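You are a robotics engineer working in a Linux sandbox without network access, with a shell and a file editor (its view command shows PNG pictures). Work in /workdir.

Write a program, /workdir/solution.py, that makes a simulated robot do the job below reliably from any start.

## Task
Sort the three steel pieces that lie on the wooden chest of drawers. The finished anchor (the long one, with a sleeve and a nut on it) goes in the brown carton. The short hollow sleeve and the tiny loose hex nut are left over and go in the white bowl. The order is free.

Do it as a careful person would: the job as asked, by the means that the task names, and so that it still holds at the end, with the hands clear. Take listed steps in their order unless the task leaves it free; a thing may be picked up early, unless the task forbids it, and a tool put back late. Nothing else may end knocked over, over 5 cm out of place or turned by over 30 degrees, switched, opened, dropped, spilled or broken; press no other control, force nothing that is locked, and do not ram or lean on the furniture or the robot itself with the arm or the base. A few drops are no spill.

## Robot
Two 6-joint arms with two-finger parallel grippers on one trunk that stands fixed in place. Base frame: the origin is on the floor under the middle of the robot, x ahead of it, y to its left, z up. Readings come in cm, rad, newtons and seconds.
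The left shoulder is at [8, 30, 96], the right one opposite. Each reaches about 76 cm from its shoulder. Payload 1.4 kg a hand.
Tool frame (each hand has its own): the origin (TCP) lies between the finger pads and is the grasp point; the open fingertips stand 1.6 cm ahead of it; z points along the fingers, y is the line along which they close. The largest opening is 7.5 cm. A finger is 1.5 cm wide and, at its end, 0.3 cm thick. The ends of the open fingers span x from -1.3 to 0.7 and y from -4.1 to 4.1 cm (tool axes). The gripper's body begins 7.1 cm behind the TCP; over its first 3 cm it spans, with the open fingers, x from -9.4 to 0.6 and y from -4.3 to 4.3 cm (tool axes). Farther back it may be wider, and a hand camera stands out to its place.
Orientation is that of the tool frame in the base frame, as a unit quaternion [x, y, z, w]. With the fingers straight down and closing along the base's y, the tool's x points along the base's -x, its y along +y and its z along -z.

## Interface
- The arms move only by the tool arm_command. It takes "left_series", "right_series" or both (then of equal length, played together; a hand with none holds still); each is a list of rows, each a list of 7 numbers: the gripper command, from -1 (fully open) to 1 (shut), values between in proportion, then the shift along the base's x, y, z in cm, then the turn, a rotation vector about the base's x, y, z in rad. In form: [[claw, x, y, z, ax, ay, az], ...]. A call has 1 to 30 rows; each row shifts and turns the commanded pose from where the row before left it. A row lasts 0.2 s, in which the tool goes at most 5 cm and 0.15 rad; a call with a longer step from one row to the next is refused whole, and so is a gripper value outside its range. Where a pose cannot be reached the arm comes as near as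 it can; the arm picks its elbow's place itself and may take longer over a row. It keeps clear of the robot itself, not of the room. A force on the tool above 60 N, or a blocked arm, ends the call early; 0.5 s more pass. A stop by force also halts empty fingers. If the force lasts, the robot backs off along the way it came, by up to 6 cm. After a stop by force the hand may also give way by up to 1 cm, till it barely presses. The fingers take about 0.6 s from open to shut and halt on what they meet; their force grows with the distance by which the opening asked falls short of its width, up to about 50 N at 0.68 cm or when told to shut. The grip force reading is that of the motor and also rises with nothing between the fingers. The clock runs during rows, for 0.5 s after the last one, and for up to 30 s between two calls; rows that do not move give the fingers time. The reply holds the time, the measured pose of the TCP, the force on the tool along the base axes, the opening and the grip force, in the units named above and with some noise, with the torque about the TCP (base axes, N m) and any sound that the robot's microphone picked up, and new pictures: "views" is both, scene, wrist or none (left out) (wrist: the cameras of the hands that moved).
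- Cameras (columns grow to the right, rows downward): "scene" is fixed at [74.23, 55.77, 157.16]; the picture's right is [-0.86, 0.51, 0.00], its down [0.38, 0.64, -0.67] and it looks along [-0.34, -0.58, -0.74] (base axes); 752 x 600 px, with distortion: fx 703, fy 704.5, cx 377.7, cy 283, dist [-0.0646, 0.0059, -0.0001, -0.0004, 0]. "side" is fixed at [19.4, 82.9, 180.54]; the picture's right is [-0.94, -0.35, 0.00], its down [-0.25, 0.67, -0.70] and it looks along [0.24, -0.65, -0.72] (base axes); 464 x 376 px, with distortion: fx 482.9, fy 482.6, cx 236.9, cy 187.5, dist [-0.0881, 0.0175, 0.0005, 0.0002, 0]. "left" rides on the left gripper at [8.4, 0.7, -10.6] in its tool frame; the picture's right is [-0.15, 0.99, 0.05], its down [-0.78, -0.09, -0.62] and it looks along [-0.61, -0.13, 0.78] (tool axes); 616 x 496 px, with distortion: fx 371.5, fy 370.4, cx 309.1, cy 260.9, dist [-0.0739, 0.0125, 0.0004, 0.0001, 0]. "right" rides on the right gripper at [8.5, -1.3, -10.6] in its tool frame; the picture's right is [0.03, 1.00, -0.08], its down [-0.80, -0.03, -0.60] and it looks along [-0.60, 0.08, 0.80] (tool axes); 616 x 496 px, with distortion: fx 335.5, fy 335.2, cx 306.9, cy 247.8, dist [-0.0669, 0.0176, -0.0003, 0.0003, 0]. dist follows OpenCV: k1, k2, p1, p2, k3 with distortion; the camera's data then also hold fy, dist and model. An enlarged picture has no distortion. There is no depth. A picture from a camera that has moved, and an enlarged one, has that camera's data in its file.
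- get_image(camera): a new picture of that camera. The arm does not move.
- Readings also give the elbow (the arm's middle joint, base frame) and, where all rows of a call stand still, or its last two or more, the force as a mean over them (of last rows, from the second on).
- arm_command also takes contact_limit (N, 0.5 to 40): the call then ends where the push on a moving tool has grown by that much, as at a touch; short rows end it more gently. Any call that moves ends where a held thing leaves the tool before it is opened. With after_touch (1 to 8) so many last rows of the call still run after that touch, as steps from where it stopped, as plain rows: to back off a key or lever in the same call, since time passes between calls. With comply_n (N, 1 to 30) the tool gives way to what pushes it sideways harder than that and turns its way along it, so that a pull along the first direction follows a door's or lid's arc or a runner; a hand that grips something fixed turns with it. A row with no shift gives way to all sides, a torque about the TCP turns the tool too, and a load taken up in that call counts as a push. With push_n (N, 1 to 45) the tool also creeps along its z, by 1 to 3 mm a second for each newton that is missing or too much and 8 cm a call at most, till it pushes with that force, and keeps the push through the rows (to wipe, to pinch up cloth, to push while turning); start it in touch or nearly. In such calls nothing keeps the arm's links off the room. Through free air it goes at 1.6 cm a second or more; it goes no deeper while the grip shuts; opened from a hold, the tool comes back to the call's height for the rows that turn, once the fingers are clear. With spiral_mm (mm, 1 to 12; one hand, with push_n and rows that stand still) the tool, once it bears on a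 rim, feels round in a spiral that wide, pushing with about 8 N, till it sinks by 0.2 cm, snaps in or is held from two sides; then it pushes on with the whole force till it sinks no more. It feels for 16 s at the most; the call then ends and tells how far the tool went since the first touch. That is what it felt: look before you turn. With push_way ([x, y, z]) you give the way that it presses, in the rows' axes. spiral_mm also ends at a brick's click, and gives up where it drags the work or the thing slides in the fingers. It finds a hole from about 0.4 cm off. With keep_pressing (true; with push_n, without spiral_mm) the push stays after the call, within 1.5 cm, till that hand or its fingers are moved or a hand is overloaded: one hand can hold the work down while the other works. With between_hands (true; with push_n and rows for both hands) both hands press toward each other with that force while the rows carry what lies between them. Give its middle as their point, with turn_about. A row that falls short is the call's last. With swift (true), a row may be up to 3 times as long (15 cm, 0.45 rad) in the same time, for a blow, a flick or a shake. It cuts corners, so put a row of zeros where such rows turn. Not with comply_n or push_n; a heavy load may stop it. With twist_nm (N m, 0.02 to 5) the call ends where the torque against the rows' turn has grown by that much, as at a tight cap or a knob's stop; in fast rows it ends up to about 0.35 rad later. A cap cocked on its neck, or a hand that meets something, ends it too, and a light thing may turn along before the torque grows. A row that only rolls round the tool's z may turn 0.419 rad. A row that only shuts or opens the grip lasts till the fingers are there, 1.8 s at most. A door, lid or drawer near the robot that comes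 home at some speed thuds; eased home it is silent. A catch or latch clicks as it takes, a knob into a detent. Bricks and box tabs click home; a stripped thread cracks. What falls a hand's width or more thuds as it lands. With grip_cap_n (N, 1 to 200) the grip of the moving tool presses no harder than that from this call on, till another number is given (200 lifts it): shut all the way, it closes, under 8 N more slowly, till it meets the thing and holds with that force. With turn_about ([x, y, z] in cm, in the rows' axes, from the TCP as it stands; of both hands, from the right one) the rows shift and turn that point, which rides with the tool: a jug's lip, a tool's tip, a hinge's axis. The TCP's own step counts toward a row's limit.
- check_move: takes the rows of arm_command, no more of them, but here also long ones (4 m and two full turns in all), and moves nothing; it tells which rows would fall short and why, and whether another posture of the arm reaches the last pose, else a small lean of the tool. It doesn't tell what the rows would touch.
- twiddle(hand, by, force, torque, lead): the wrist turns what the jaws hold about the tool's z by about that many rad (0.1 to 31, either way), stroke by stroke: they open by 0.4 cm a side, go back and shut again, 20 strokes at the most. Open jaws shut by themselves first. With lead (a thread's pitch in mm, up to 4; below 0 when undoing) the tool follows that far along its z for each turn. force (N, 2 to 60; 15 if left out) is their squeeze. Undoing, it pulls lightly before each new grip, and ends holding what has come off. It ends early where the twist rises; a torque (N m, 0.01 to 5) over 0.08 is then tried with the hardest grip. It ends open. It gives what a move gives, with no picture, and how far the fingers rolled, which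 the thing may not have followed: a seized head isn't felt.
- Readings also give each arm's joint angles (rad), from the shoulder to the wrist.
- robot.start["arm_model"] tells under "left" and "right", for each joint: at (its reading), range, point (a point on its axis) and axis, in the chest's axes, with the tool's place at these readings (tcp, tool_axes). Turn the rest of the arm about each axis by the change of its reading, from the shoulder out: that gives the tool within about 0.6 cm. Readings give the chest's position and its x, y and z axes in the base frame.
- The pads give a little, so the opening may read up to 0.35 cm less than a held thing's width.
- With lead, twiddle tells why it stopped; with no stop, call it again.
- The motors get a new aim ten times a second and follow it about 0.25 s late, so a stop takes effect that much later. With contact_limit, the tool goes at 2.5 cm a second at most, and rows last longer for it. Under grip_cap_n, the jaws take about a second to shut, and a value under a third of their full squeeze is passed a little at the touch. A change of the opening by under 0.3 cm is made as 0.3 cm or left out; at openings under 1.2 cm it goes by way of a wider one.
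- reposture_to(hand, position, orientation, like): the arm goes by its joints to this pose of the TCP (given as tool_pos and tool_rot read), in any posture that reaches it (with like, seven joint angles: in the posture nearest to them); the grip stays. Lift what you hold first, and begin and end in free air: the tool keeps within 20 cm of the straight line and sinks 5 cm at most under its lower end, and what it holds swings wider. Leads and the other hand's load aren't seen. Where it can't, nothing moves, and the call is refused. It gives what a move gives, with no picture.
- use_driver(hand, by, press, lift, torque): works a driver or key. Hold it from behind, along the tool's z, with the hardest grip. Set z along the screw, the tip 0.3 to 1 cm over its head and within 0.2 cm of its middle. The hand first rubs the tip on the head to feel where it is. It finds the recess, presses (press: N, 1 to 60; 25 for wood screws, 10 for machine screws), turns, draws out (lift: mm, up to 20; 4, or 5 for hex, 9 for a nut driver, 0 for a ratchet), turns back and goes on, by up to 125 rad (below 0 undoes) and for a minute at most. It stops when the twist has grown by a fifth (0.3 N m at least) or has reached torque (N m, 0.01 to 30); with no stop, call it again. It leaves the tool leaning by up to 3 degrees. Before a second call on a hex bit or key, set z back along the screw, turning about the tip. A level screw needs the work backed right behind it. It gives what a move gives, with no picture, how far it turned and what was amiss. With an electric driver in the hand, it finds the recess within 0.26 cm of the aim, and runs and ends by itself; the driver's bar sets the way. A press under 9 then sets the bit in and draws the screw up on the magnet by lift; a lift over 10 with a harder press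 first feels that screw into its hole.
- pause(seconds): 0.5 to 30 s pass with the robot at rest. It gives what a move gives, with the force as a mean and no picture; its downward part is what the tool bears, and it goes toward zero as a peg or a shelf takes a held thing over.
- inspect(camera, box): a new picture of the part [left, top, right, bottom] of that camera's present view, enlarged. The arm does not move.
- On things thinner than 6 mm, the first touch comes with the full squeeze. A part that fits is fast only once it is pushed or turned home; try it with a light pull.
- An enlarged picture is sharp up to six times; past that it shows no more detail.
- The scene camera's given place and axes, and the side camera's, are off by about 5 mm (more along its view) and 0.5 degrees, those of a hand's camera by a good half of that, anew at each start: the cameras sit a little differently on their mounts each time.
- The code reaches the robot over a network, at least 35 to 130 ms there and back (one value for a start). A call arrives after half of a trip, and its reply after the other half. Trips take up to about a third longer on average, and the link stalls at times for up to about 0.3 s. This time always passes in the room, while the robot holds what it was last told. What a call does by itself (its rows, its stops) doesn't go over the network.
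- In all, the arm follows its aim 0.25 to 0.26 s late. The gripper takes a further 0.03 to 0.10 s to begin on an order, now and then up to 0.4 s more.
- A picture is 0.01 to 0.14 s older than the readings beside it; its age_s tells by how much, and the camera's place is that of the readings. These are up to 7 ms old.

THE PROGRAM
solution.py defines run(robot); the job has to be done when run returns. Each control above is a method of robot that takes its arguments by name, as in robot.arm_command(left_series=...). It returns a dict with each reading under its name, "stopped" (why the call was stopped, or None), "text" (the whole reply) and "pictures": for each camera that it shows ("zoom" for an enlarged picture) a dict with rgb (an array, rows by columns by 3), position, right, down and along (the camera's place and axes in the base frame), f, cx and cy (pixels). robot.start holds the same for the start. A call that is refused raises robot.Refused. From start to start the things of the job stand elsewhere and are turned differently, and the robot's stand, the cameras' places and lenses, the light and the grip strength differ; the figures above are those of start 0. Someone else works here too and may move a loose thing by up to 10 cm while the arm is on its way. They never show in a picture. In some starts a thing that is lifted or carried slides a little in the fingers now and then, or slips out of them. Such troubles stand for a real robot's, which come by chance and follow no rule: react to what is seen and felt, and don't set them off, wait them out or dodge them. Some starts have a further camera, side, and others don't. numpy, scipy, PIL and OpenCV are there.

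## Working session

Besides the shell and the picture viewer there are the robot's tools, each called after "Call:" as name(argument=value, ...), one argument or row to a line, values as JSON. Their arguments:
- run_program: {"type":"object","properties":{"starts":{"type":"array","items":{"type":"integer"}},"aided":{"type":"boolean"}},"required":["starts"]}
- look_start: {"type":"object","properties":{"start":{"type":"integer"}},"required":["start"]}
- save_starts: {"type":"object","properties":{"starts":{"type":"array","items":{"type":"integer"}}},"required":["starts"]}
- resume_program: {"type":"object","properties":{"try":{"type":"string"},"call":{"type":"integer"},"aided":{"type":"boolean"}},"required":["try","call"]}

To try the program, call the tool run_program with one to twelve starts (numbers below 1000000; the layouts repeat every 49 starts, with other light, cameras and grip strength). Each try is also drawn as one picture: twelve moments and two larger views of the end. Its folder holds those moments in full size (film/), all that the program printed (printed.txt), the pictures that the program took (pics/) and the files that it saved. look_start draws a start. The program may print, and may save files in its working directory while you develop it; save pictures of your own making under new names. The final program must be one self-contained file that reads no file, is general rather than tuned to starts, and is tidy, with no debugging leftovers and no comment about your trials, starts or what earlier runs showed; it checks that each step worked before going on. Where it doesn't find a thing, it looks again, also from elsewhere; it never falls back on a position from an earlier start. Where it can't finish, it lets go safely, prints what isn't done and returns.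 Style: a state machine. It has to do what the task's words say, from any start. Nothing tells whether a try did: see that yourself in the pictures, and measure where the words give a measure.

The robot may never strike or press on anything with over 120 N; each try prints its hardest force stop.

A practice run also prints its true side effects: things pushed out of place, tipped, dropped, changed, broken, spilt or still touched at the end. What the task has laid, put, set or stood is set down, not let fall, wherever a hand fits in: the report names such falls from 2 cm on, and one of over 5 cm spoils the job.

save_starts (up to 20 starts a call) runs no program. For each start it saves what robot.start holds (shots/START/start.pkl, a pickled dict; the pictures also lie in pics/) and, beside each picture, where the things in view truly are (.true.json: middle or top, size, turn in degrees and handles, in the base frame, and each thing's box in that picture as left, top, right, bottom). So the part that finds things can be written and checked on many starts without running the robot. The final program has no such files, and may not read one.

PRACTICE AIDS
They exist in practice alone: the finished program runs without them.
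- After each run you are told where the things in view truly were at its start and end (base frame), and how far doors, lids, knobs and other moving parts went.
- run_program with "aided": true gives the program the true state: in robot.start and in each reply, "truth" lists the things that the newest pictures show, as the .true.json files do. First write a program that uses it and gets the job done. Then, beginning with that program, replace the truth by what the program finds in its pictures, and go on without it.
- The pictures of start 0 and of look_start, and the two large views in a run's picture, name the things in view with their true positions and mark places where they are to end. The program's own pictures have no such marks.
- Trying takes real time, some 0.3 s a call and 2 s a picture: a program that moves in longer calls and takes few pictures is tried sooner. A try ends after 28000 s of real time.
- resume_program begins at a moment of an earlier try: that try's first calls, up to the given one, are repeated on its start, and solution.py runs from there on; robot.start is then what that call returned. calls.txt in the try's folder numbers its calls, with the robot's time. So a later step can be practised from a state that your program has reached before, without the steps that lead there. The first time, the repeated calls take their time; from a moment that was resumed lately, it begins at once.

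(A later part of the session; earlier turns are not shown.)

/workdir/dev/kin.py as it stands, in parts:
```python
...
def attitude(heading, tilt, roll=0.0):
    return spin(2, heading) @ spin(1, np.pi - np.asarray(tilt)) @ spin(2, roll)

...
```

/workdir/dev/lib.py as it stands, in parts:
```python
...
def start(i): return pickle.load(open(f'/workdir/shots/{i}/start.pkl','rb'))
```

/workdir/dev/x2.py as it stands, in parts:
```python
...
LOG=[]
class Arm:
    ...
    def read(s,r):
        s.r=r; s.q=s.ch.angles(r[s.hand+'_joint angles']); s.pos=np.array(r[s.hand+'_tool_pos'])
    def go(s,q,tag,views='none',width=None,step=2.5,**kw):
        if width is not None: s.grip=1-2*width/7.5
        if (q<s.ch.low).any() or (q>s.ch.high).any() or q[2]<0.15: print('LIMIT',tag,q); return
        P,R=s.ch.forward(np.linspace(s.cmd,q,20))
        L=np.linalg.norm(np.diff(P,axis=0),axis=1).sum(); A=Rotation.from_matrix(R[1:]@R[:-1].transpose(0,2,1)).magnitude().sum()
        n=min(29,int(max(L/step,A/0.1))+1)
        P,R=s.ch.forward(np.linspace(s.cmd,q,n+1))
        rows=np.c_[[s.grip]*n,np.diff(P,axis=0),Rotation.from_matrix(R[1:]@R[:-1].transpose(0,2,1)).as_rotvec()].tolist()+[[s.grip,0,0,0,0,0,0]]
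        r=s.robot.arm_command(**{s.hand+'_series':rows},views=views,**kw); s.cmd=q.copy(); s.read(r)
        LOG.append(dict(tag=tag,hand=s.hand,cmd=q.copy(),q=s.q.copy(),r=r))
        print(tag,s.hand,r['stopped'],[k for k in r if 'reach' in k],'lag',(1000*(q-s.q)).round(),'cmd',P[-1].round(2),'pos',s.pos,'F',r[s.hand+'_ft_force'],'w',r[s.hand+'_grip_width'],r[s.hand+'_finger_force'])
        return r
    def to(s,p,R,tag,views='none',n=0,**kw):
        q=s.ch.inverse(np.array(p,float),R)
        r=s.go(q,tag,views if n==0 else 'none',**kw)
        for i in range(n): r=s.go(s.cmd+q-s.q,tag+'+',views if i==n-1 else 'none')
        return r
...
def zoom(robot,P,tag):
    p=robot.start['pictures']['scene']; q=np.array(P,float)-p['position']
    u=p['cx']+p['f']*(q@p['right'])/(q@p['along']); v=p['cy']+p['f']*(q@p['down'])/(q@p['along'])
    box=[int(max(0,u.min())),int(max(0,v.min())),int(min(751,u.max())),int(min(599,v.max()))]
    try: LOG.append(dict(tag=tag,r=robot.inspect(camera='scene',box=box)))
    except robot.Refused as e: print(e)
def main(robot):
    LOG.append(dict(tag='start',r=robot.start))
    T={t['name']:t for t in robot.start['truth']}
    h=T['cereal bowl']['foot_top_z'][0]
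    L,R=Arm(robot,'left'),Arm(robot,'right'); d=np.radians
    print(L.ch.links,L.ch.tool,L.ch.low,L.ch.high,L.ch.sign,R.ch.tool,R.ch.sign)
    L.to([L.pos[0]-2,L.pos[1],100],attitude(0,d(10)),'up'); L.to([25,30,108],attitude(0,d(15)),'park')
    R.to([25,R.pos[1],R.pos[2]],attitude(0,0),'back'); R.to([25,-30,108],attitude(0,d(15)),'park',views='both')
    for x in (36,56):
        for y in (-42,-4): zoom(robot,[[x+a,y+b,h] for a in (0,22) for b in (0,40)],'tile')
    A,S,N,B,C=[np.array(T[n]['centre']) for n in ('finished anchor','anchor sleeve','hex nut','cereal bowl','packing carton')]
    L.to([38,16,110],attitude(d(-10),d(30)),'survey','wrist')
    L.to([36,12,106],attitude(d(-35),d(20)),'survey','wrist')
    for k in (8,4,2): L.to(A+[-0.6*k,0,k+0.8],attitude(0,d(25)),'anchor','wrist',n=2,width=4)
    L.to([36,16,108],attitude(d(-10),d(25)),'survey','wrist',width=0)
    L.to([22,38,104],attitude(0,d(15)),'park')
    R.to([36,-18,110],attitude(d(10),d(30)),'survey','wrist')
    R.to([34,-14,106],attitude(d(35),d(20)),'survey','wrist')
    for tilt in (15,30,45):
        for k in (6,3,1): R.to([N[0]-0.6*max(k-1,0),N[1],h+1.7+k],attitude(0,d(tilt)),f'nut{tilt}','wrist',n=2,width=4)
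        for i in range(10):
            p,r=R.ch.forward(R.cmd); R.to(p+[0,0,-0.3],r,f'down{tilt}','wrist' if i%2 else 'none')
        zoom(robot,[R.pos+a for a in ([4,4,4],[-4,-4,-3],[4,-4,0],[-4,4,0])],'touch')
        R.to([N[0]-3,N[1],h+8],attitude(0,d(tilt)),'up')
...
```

View /workdir/dev/m.png

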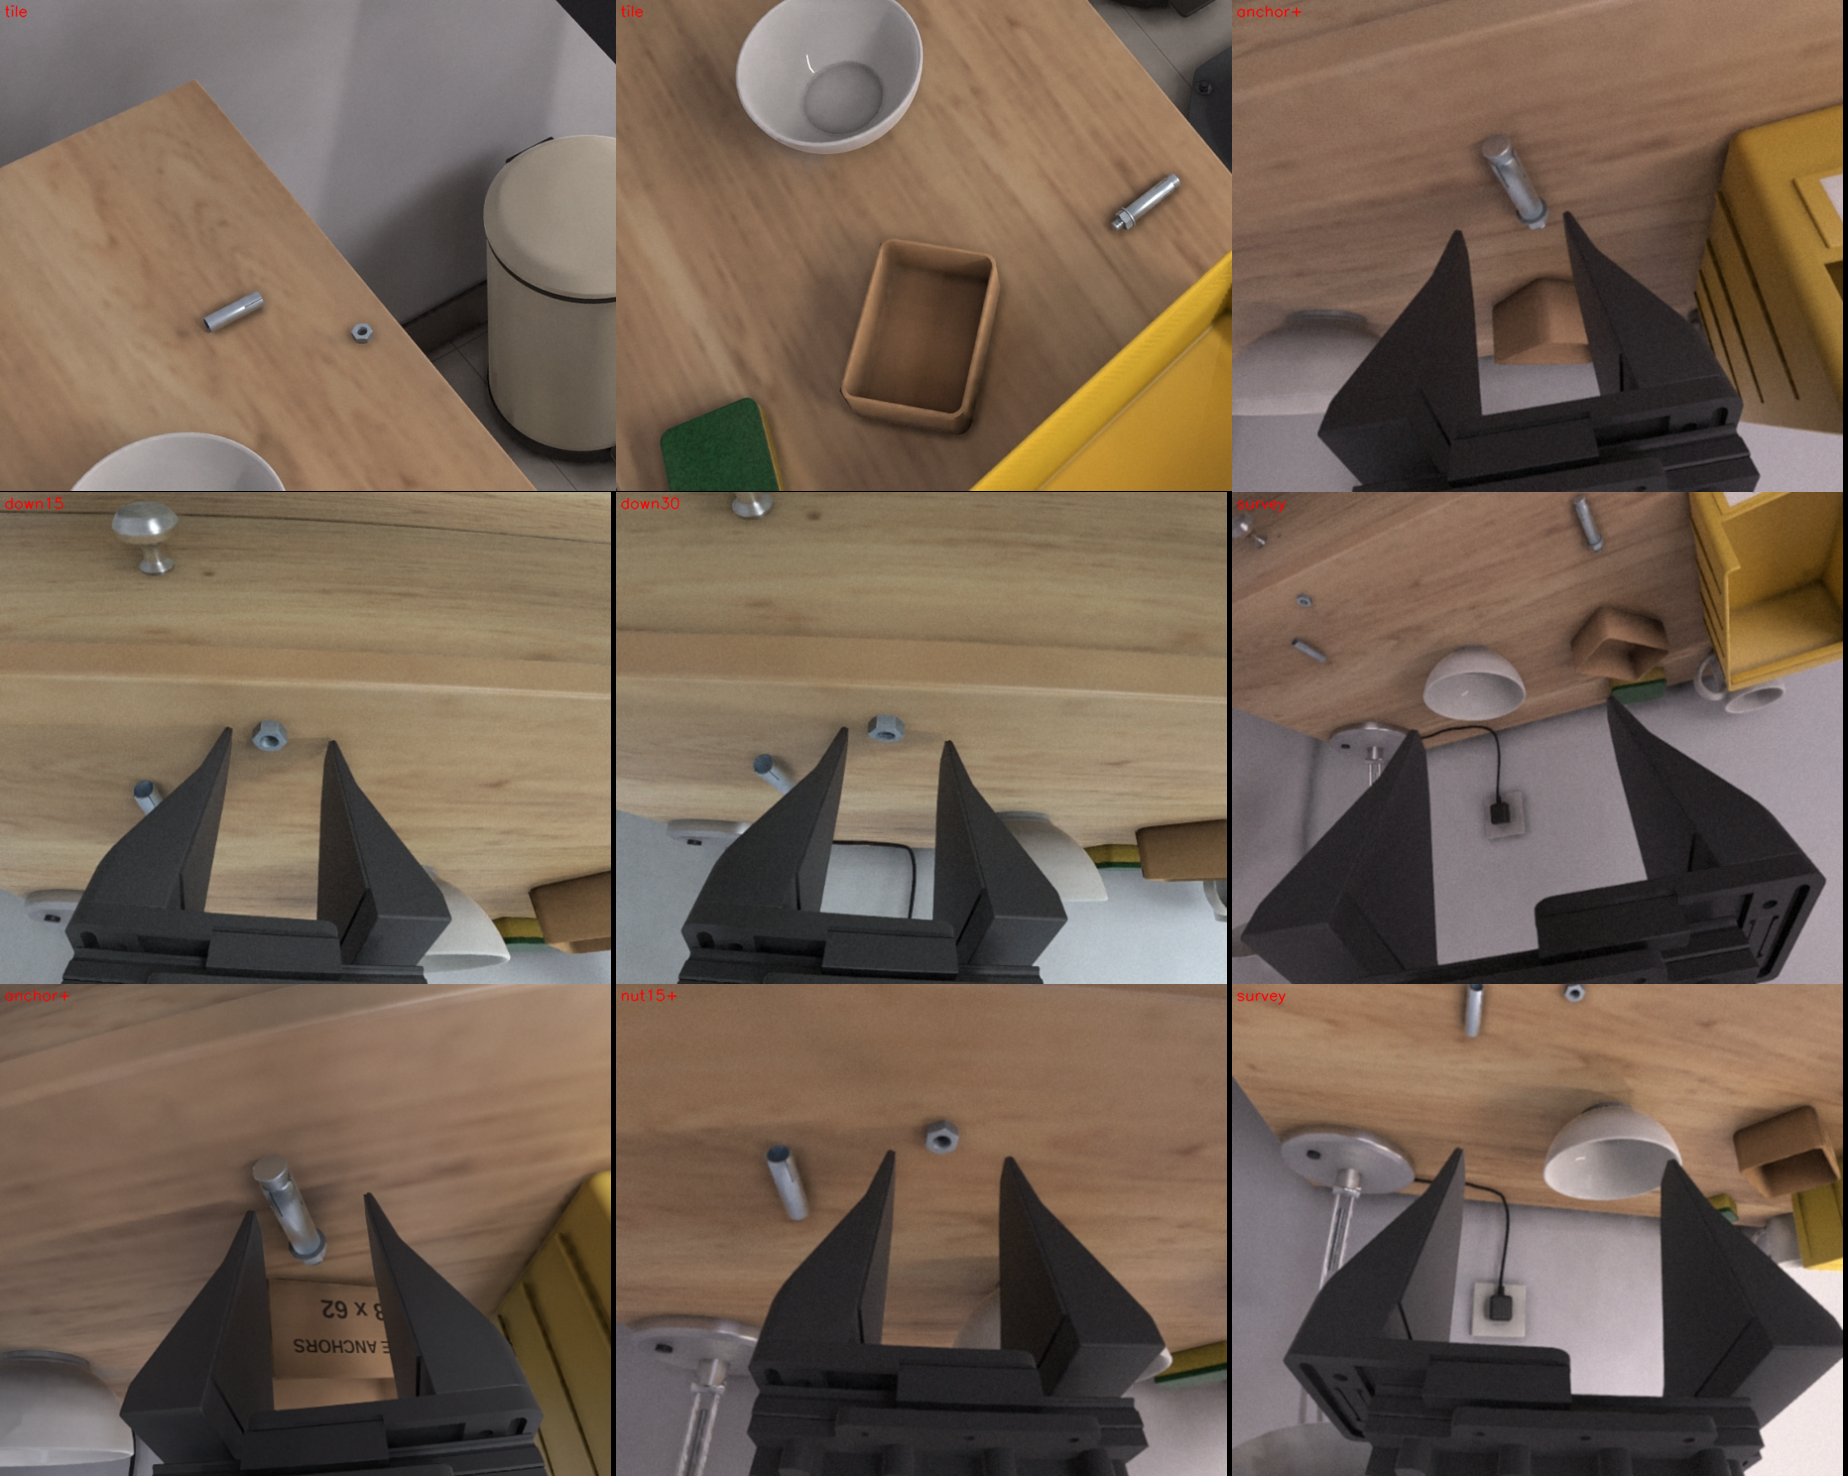

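```bash
cd /workdir; df -h . | tail -1
python3 - <<'E'
s=open('dev/x2.py').read()
s=s[:s.index('def main')]
s=s.replace("        print(tag,s.hand,r['stopped']","        if r['stopped'] or [k for k in r if 'reach' in k]: print(tag,s.hand,r['stopped']")
s+='''
def main(robot):
    LOG.append(dict(tag='start',r=robot.start))
    L,R=Arm(robot,'left'),Arm(robot,'right'); d=np.radians
    L.to([L.pos[0]-1,L.pos[1],max(L.pos[2],101)],attitude(0,d(12)),'up')
    R.to([min(R.pos[0],27),R.pos[1],R.pos[2]],attitude(0,d(3)),'back')
    P=lambda az:np.array([d(az),-0.35,1.55,1.68,0,0])
    S=lambda az:np.array([d(az),-0.1,1.17,1.72,0,0])
    L.go(P(0),'park'); R.go(P(10),'park','scene')
    h=86
    for x in (34,55):
        for y in (-42,-4): zoom(robot,[[x+a,y+b,h] for a in (0,25) for b in (0,42)],'tile')
    LOG.append(dict(tag='side',r=robot.get_image(camera='side'))) if 'side' in robot.start['pictures'] else print('no side')
    R.go(S(42),'survey','wrist'); R.go(S(14),'survey','wrist')
    L.go(S(-42),'survey','wrist'); L.go(S(-14),'survey','wrist')
'''
open('dev/x3.py','w').write(s)
E
cat dev/kin.py dev/x3.py > solution.py
```

```text
/dev/vda        252G  1.8G   80G   3% /
```

Call:
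run_program(
  starts=[1,5,7,17,18,19,23,25,30,31,36,49],
  aided=true,
)

```text
start 1: the program ran to its end; ended at 15 s after 13 calls; force stops 0; side effects: none; picture: runs/005_start1/film.png
truly, at the start (base frame, cm): finished anchor middle [44.4, 12.7, 92.5], turned -94.0 degrees; packing carton middle [63.2, 10.7, 94.5], turned -116.0 degrees; anchor sleeve middle [43.9, -27.6, 92.4], turned -94.0 degrees; cereal bowl middle [52.8, -13.6, 95.5], turned 66.0 degrees; hex nut middle [38.7, -21.6, 92.1], turned -102.0 degrees; parts bin middle [52.7, 30.1, 98.1], turned -92.0 degrees; desk lamp middle [62.7, -40.5, 115.9], turned -114.0 degrees
truly, at the end (base frame, cm): finished anchor middle [44.4, 12.7, 92.5], turned -94.0 degrees; packing carton middle [63.2, 10.7, 94.5], turned -116.0 degrees; anchor sleeve middle [43.9, -27.6, 92.4], turned -94.0 degrees; cereal bowl middle [52.8, -13.6, 95.5], turned 66.0 degrees; hex nut middle [38.7, -21.6, 92.1], turned -102.0 degrees; parts bin middle [52.7, 30.1, 98.1], turned -92.0 degrees; desk lamp middle [62.7, -40.5, 115.9], turned -114.0 degrees; top chest drawer middle [53.7, -4.9, 78.1], slid to 0.0 (shut 0.0, open 39.4)
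truly, parts that move: top chest drawer slides from 0 (shut) to 394 (open) mm: 0 at the start, 0 to 0 on the way, 0 at the end

start 5: the program ran to its end; ended at 18 s after 13 calls; force stops 0; side effects: none; picture: runs/005_start5/film.png
truly, at the start (base frame, cm): finished anchor middle [47.2, 10.1, 84.6], turned -93.0 degrees; packing carton middle [65.0, 4.7, 86.6], turned -132.0 degrees; anchor sleeve middle [47.1, -26.9, 84.5], turned -93.0 degrees; cereal bowl middle [53.2, -7.7, 87.5], turned -21.0 degrees; hex nut middle [43.0, -23.8, 84.3], turned -53.0 degrees; parts bin middle [60.3, 25.1, 89.6], turned -70.0 degrees; desk lamp middle [64.5, -38.6, 106.2], turned -113.0 degrees; desk lamp switch middle [69.2, -45.6, 86.1], slid to -0.0 (shut 0.0, open 0.2); top chest drawer middle [56.0, -5.9, 71.4], slid to 0.0 (shut 0.0, open 36.3); desk lamp cord middle [81.5, -24.4, 87.8]
truly, at the end (base frame, cm): finished anchor middle [47.2, 10.1, 84.6], turned -93.0 degrees; packing carton middle [65.0, 4.7, 86.6], turned -132.0 degrees; anchor sleeve middle [47.1, -26.9, 84.5], turned -93.0 degrees; cereal bowl middle [53.2, -7.7, 87.5], turned -21.0 degrees; hex nut middle [43.0, -23.8, 84.3], turned -53.0 degrees; parts bin middle [60.3, 25.1, 89.6], turned -70.0 degrees; desk lamp middle [64.5, -38.6, 106.2], turned -113.0 degrees
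truly, parts that move: desk lamp switch slides from 0 (shut) to 2 (open) mm: -0 at the start, -0 to -0 on the way, -0 at the end; top chest drawer slides from 0 (shut) to 363 (open) mm: 0 at the start, 0 to 0 on the way, 0 at the end

start 7: the program ran to its end; ended at 17 s after 13 calls; force stops 0; side effects: none; picture: runs/005_start7/film.png
truly, at the start (base frame, cm): finished anchor middle [57.1, 20.8, 93.2], turned -86.0 degrees; packing carton middle [74.6, 24.8, 95.3], turned 20.0 degrees; anchor sleeve middle [61.8, -19.8, 93.0], turned -86.0 degrees; cereal bowl middle [62.9, -3.7, 96.2], turned 104.0 degrees; hex nut middle [53.1, -11.1, 92.8], turned 135.0 degrees; parts bin middle [68.7, 42.0, 99.3], turned -86.0 degrees; top chest drawer middle [68.8, 4.3, 78.5], slid to 0.0 (shut 0.0, open 40.1)
truly, at the end (base frame, cm): finished anchor middle [57.1, 20.8, 93.2], turned -86.0 degrees; packing carton middle [74.6, 24.8, 95.3], turned 20.0 degrees; anchor sleeve middle [61.8, -19.8, 93.0], turned -86.0 degrees; cereal bowl middle [62.9, -3.7, 96.2], turned 104.0 degrees; hex nut middle [53.1, -11.1, 92.8], turned 135.0 degrees
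truly, parts that move: top chest drawer slides from 0 (shut) to 401 (open) mm: 0 at the start, 0 to 0 on the way, 0 at the end

start 17: the program ran to its end; ended at 16 s after 13 calls; force stops 0; side effects: none; picture: runs/005_start17/film.png
truly, at the start (base frame, cm): finished anchor middle [45.8, 15.0, 89.2], turned -96.0 degrees; packing carton middle [59.2, 10.8, 91.3], turned -174.0 degrees; anchor sleeve middle [44.0, -24.1, 89.1], turned -96.0 degrees; cereal bowl middle [55.3, -8.4, 92.1], turned -23.0 degrees; hex nut middle [43.4, -14.0, 88.8], turned -24.0 degrees; parts bin middle [55.4, 32.4, 95.0], turned -81.0 degrees; desk lamp middle [61.9, -37.3, 112.0], turned -116.0 degrees; top chest drawer middle [54.3, -2.4, 75.2], slid to 0.0 (shut 0.0, open 38.4); desk lamp switch middle [66.4, -44.9, 90.8], slid to -0.0 (shut 0.0, open 0.2)
truly, at the end (base frame, cm): finished anchor middle [45.8, 15.0, 89.2], turned -96.0 degrees; packing carton middle [59.2, 10.8, 91.3], turned -174.0 degrees; anchor sleeve middle [44.0, -24.1, 89.1], turned -96.0 degrees; cereal bowl middle [55.3, -8.4, 92.1], turned -23.0 degrees; hex nut middle [43.4, -14.0, 88.8], turned -24.0 degrees; parts bin middle [55.4, 32.4, 95.0], turned -81.0 degrees; desk lamp middle [61.9, -37.3, 112.0], turned -116.0 degrees
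truly, parts that move: top chest drawer slides from 0 (shut) to 384 (open) mm: 0 at the start, 0 to 0 on the way, 0 at the end; desk lamp switch slides from 0 (shut) to 2 (open) mm: -0 at the start, -0 to -0 on the way, -0 at the end

start 18: the program ran to its end; ended at 16 s after 13 calls; force stops 0; side effects: none; picture: runs/005_start18/film.png
truly, at the start (base frame, cm): finished anchor middle [48.9, 20.4, 94.0], turned -89.0 degrees; packing carton middle [68.9, 16.1, 96.2], turned 141.0 degrees; anchor sleeve middle [51.7, -20.5, 93.9], turned -89.0 degrees; cereal bowl middle [60.3, -4.8, 96.8], turned -64.0 degrees; hex nut middle [47.3, -14.5, 93.6], turned -98.0 degrees; parts bin middle [57.7, 39.2, 100.4], turned -108.0 degrees; top chest drawer middle [59.9, 3.3, 79.3], slid to 0.0 (shut 0.0, open 40.2)
truly, at the end (base frame, cm): finished anchor middle [48.9, 20.4, 94.0], turned -89.0 degrees; packing carton middle [68.9, 16.1, 96.2], turned 141.0 degrees; anchor sleeve middle [51.7, -20.5, 93.9], turned -89.0 degrees; cereal bowl middle [60.3, -4.8, 96.8], turned -64.0 degrees; hex nut middle [47.3, -14.5, 93.6], turned -98.0 degrees; parts bin middle [57.7, 39.2, 100.4], turned -108.0 degrees
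truly, parts that move: top chest drawer slides from 0 (shut) to 402 (open) mm: 0 at the start, 0 to 0 on the way, 0 at the end

start 19: the program ran to its end; ended at 18 s after 13 calls; force stops 0; side effects: none; picture: runs/005_start19/film.png
truly, at the start (base frame, cm): finished anchor middle [51.8, 1.7, 79.5], turned -97.0 degrees; packing carton middle [66.8, -3.3, 81.3], turned -26.0 degrees; anchor sleeve middle [49.5, -33.2, 79.4], turned -97.0 degrees; cereal bowl middle [58.2, -17.6, 81.9], turned -164.0 degrees; hex nut middle [44.9, -27.8, 79.1], turned -146.0 degrees; parts bin middle [60.7, 18.0, 84.8], turned -95.0 degrees; top chest drawer middle [59.1, -14.0, 66.9], slid to 0.0 (shut 0.0, open 34.3); desk lamp middle [65.2, -45.3, 99.8], turned -117.0 degrees; desk lamp switch middle [69.2, -52.2, 80.9], slid to -0.0 (shut 0.0, open 0.2); desk lamp cord middle [82.1, -32.9, 82.4]
truly, at the end (base frame, cm): finished anchor middle [51.8, 1.7, 79.5], turned -97.0 degrees; packing carton middle [66.8, -3.3, 81.3], turned -26.0 degrees; anchor sleeve middle [49.5, -33.2, 79.4], turned -97.0 degrees; cereal bowl middle [58.2, -17.6, 81.9], turned -164.0 degrees; hex nut middle [44.9, -27.8, 79.1], turned -146.0 degrees; parts bin middle [60.7, 18.0, 84.8], turned -95.0 degrees
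truly, parts that move: top chest drawer slides from 0 (shut) to 343 (open) mm: 0 at the start, 0 to 0 on the way, 0 at the end; desk lamp switch slides from 0 (shut) to 2 (open) mm: -0 at the start, -0 to -0 on the way, -0 at the end

start 23: the program ran to its end; ended at 17 s after 13 calls; force stops 0; side effects: none; picture: runs/005_start23/film.png
truly, at the start (base frame, cm): finished anchor middle [43.1, 19.1, 82.2], turned -88.0 degrees; packing carton middle [56.7, 12.3, 84.0], turned 4.0 degrees; anchor sleeve middle [46.4, -16.8, 82.1], turned -88.0 degrees; cereal bowl middle [56.2, -5.2, 84.9], turned -77.0 degrees; hex nut middle [45.4, -11.9, 81.8], turned -14.0 degrees; parts bin middle [49.9, 34.2, 87.9], turned -92.0 degrees; desk lamp middle [64.3, -26.5, 103.1], turned -108.0 degrees; desk lamp switch middle [69.5, -32.8, 83.6], slid to -0.0 (shut 0.0, open 0.2); top chest drawer middle [53.0, 4.3, 69.3], slid to 0.0 (shut 0.0, open 35.3); mug middle [74.2, 40.9, 85.7], turned -70.0 degrees; sponge middle [75.3, 17.7, 83.1]; desk lamp cord middle [79.4, -11.2, 85.2]
truly, at the end (base frame, cm): finished anchor middle [43.1, 19.1, 82.2], turned -88.0 degrees; packing carton middle [56.7, 12.3, 84.0], turned 4.0 degrees; anchor sleeve middle [46.4, -16.8, 82.1], turned -88.0 degrees; cereal bowl middle [56.2, -5.2, 84.9], turned -77.0 degrees; hex nut middle [45.4, -11.9, 81.8], turned -14.0 degrees; parts bin middle [49.9, 34.2, 87.9], turned -92.0 degrees; desk lamp middle [64.3, -26.5, 103.1], turned -108.0 degrees
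truly, parts that move: desk lamp switch slides from 0 (shut) to 2 (open) mm: -0 at the start, -0 to -0 on the way, -0 at the end; top chest drawer slides from 0 (shut) to 353 (open) mm: 0 at the start, 0 to 0 on the way, 0 at the end

start 25: the program ran to its end; ended at 18 s after 13 calls; force stops 0; side effects: none; picture: runs/005_start25/film.png
truly, at the start (base frame, cm): finished anchor middle [55.9, 20.9, 92.4], turned -92.0 degrees; packing carton middle [73.9, 14.8, 94.6], turned -45.0 degrees; anchor sleeve middle [56.6, -19.7, 92.3], turned -92.0 degrees; cereal bowl middle [73.6, -4.6, 95.3], turned 160.0 degrees; hex nut middle [55.0, -11.0, 92.0], turned -46.0 degrees; parts bin middle [68.1, 37.5, 98.4], turned -90.0 degrees; top chest drawer middle [65.9, 3.5, 77.9], slid to 0.0 (shut 0.0, open 39.8); desk lamp switch middle [81.2, -39.7, 94.0], slid to -0.0 (shut 0.0, open 0.2); desk lamp middle [76.0, -32.1, 116.0], turned -112.0 degrees
truly, at the end (base frame, cm): finished anchor middle [55.9, 20.9, 92.4], turned -92.0 degrees; packing carton middle [73.9, 14.8, 94.6], turned -45.0 degrees; anchor sleeve middle [56.6, -19.7, 92.3], turned -92.0 degrees; cereal bowl middle [73.6, -4.6, 95.3], turned 160.0 degrees; hex nut middle [55.0, -11.0, 92.0], turned -46.0 degrees; parts bin middle [68.1, 37.5, 98.4], turned -90.0 degrees
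truly, parts that move: top chest drawer slides from 0 (shut) to 398 (open) mm: 0 at the start, 0 to 0 on the way, 0 at the end; desk lamp switch slides from 0 (shut) to 2 (open) mm: -0 at the start, -0 to -0 on the way, -0 at the end

start 30: the program ran to its end; ended at 16 s after 13 calls; force stops 0; side effects: none; picture: runs/005_start30/film.png
truly, at the start (base frame, cm): finished anchor middle [48.7, 8.2, 92.3], turned -93.0 degrees; packing carton middle [64.3, 3.7, 94.4], turned -101.0 degrees; anchor sleeve middle [48.4, -32.5, 92.1], turned -93.0 degrees; cereal bowl middle [63.5, -14.1, 95.1], turned 176.0 degrees; hex nut middle [46.3, -21.5, 91.9], turned -11.0 degrees; parts bin middle [59.3, 23.7, 98.0], turned -72.0 degrees; top chest drawer middle [58.3, -9.5, 77.7], slid to 0.0 (shut 0.0, open 39.9)
truly, at the end (base frame, cm): finished anchor middle [48.7, 8.2, 92.3], turned -93.0 degrees; packing carton middle [64.3, 3.7, 94.4], turned -101.0 degrees; anchor sleeve middle [48.4, -32.5, 92.1], turned -93.0 degrees; cereal bowl middle [63.5, -14.1, 95.1], turned 176.0 degrees; hex nut middle [46.3, -21.5, 91.9], turned -11.0 degrees; parts bin middle [59.3, 23.7, 98.0], turned -72.0 degrees; top chest drawer middle [58.3, -9.5, 77.7], slid to 0.0 (shut 0.0, open 39.9)
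truly, parts that move: top chest drawer slides from 0 (shut) to 399 (open) mm: 0 at the start, 0 to 0 on the way, 0 at the end

start 31: the program ran to its end; ended at 16 s after 13 calls; force stops 0; side effects: none; picture: runs/005_start31/film.png
truly, at the start (base frame, cm): finished anchor middle [48.7, 20.0, 90.5], turned -87.0 degrees; packing carton middle [49.8, 9.6, 92.5], turned -100.0 degrees; anchor sleeve middle [52.6, -19.3, 90.4], turned -87.0 degrees; cereal bowl middle [65.1, -0.9, 93.3], turned 9.0 degrees; hex nut middle [44.8, -14.4, 90.1], turned 170.0 degrees; parts bin middle [60.7, 35.2, 95.9], turned -75.0 degrees; top chest drawer middle [59.7, 3.9, 76.3], slid to 0.0 (shut 0.0, open 38.7)
truly, at the end (base frame, cm): finished anchor middle [48.7, 20.0, 90.5], turned -87.0 degrees; packing carton middle [49.8, 9.6, 92.5], turned -100.0 degrees; anchor sleeve middle [52.6, -19.3, 90.4], turned -87.0 degrees; cereal bowl middle [65.1, -0.9, 93.3], turned 9.0 degrees; hex nut middle [44.8, -14.4, 90.1], turned 170.0 degrees; parts bin middle [60.7, 35.2, 95.9], turned -75.0 degrees
truly, parts that move: top chest drawer slides from 0 (shut) to 387 (open) mm: 0 at the start, 0 to 0 on the way, 0 at the end

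start 36: the program ran to its end; ended at 17 s after 13 calls; force stops 0; side effects: none; picture: runs/005_start36/film.png
truly, at the start (base frame, cm): finished anchor middle [49.5, 10.5, 92.8], turned -95.0 degrees; packing carton middle [63.4, 3.9, 95.0], turned 133.0 degrees; anchor sleeve middle [48.0, -30.4, 92.7], turned -95.0 degrees; cereal bowl middle [69.1, -16.1, 95.9], turned -165.0 degrees; hex nut middle [49.7, -22.0, 92.4], turned 89.0 degrees; parts bin middle [63.1, 26.4, 99.1], turned -52.0 degrees; top chest drawer middle [58.6, -7.6, 78.1], slid to 0.0 (shut 0.0, open 40.2)
truly, at the end (base frame, cm): finished anchor middle [49.5, 10.5, 92.8], turned -95.0 degrees; packing carton middle [63.4, 3.9, 95.0], turned 133.0 degrees; anchor sleeve middle [48.0, -30.4, 92.7], turned -95.0 degrees; cereal bowl middle [69.1, -16.1, 95.9], turned -165.0 degrees; hex nut middle [49.7, -22.0, 92.4], turned 89.0 degrees; parts bin middle [63.1, 26.4, 99.1], turned -52.0 degrees
truly, parts that move: top chest drawer slides from 0 (shut) to 402 (open) mm: 0 at the start, 0 to 0 on the way, 0 at the end

start 49: the program ran to its end; ended at 17 s after 13 calls; force stops 0; side effects: none; picture: runs/005_start49/film.png
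truly, at the start (base frame, cm): finished anchor middle [50.0, 23.0, 83.8], turned -84.0 degrees; packing carton middle [65.0, 23.4, 85.8], turned 87.0 degrees; anchor sleeve middle [56.0, -13.4, 83.7], turned -84.0 degrees; cereal bowl middle [64.3, 0.3, 86.2], turned 180.0 degrees; hex nut middle [50.0, -11.2, 83.5], turned 177.0 degrees; parts bin middle [55.8, 37.5, 89.7], turned -63.0 degrees; desk lamp middle [75.1, -22.1, 105.3], turned -104.0 degrees; desk lamp switch middle [80.8, -28.2, 85.3], slid to -0.0 (shut 0.0, open 0.2); top chest drawer middle [61.3, 8.6, 70.6], slid to 0.0 (shut 0.0, open 36.2)
truly, at the end (base frame, cm): finished anchor middle [50.0, 23.0, 83.8], turned -84.0 degrees; packing carton middle [65.0, 23.4, 85.8], turned 87.0 degrees; anchor sleeve middle [56.0, -13.4, 83.7], turned -84.0 degrees; cereal bowl middle [64.3, 0.3, 86.2], turned 180.0 degrees; hex nut middle [50.0, -11.2, 83.5], turned 177.0 degrees; parts bin middle [55.8, 37.5, 89.7], turned -63.0 degrees
truly, parts that move: desk lamp switch slides from 0 (shut) to 2 (open) mm: -0 at the start, -0 to -0 on the way, -0 at the end; top chest drawer slides from 0 (shut) to 362 (open) mm: 0 at the start, 0 to 0 on the way, 0 at the end
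```

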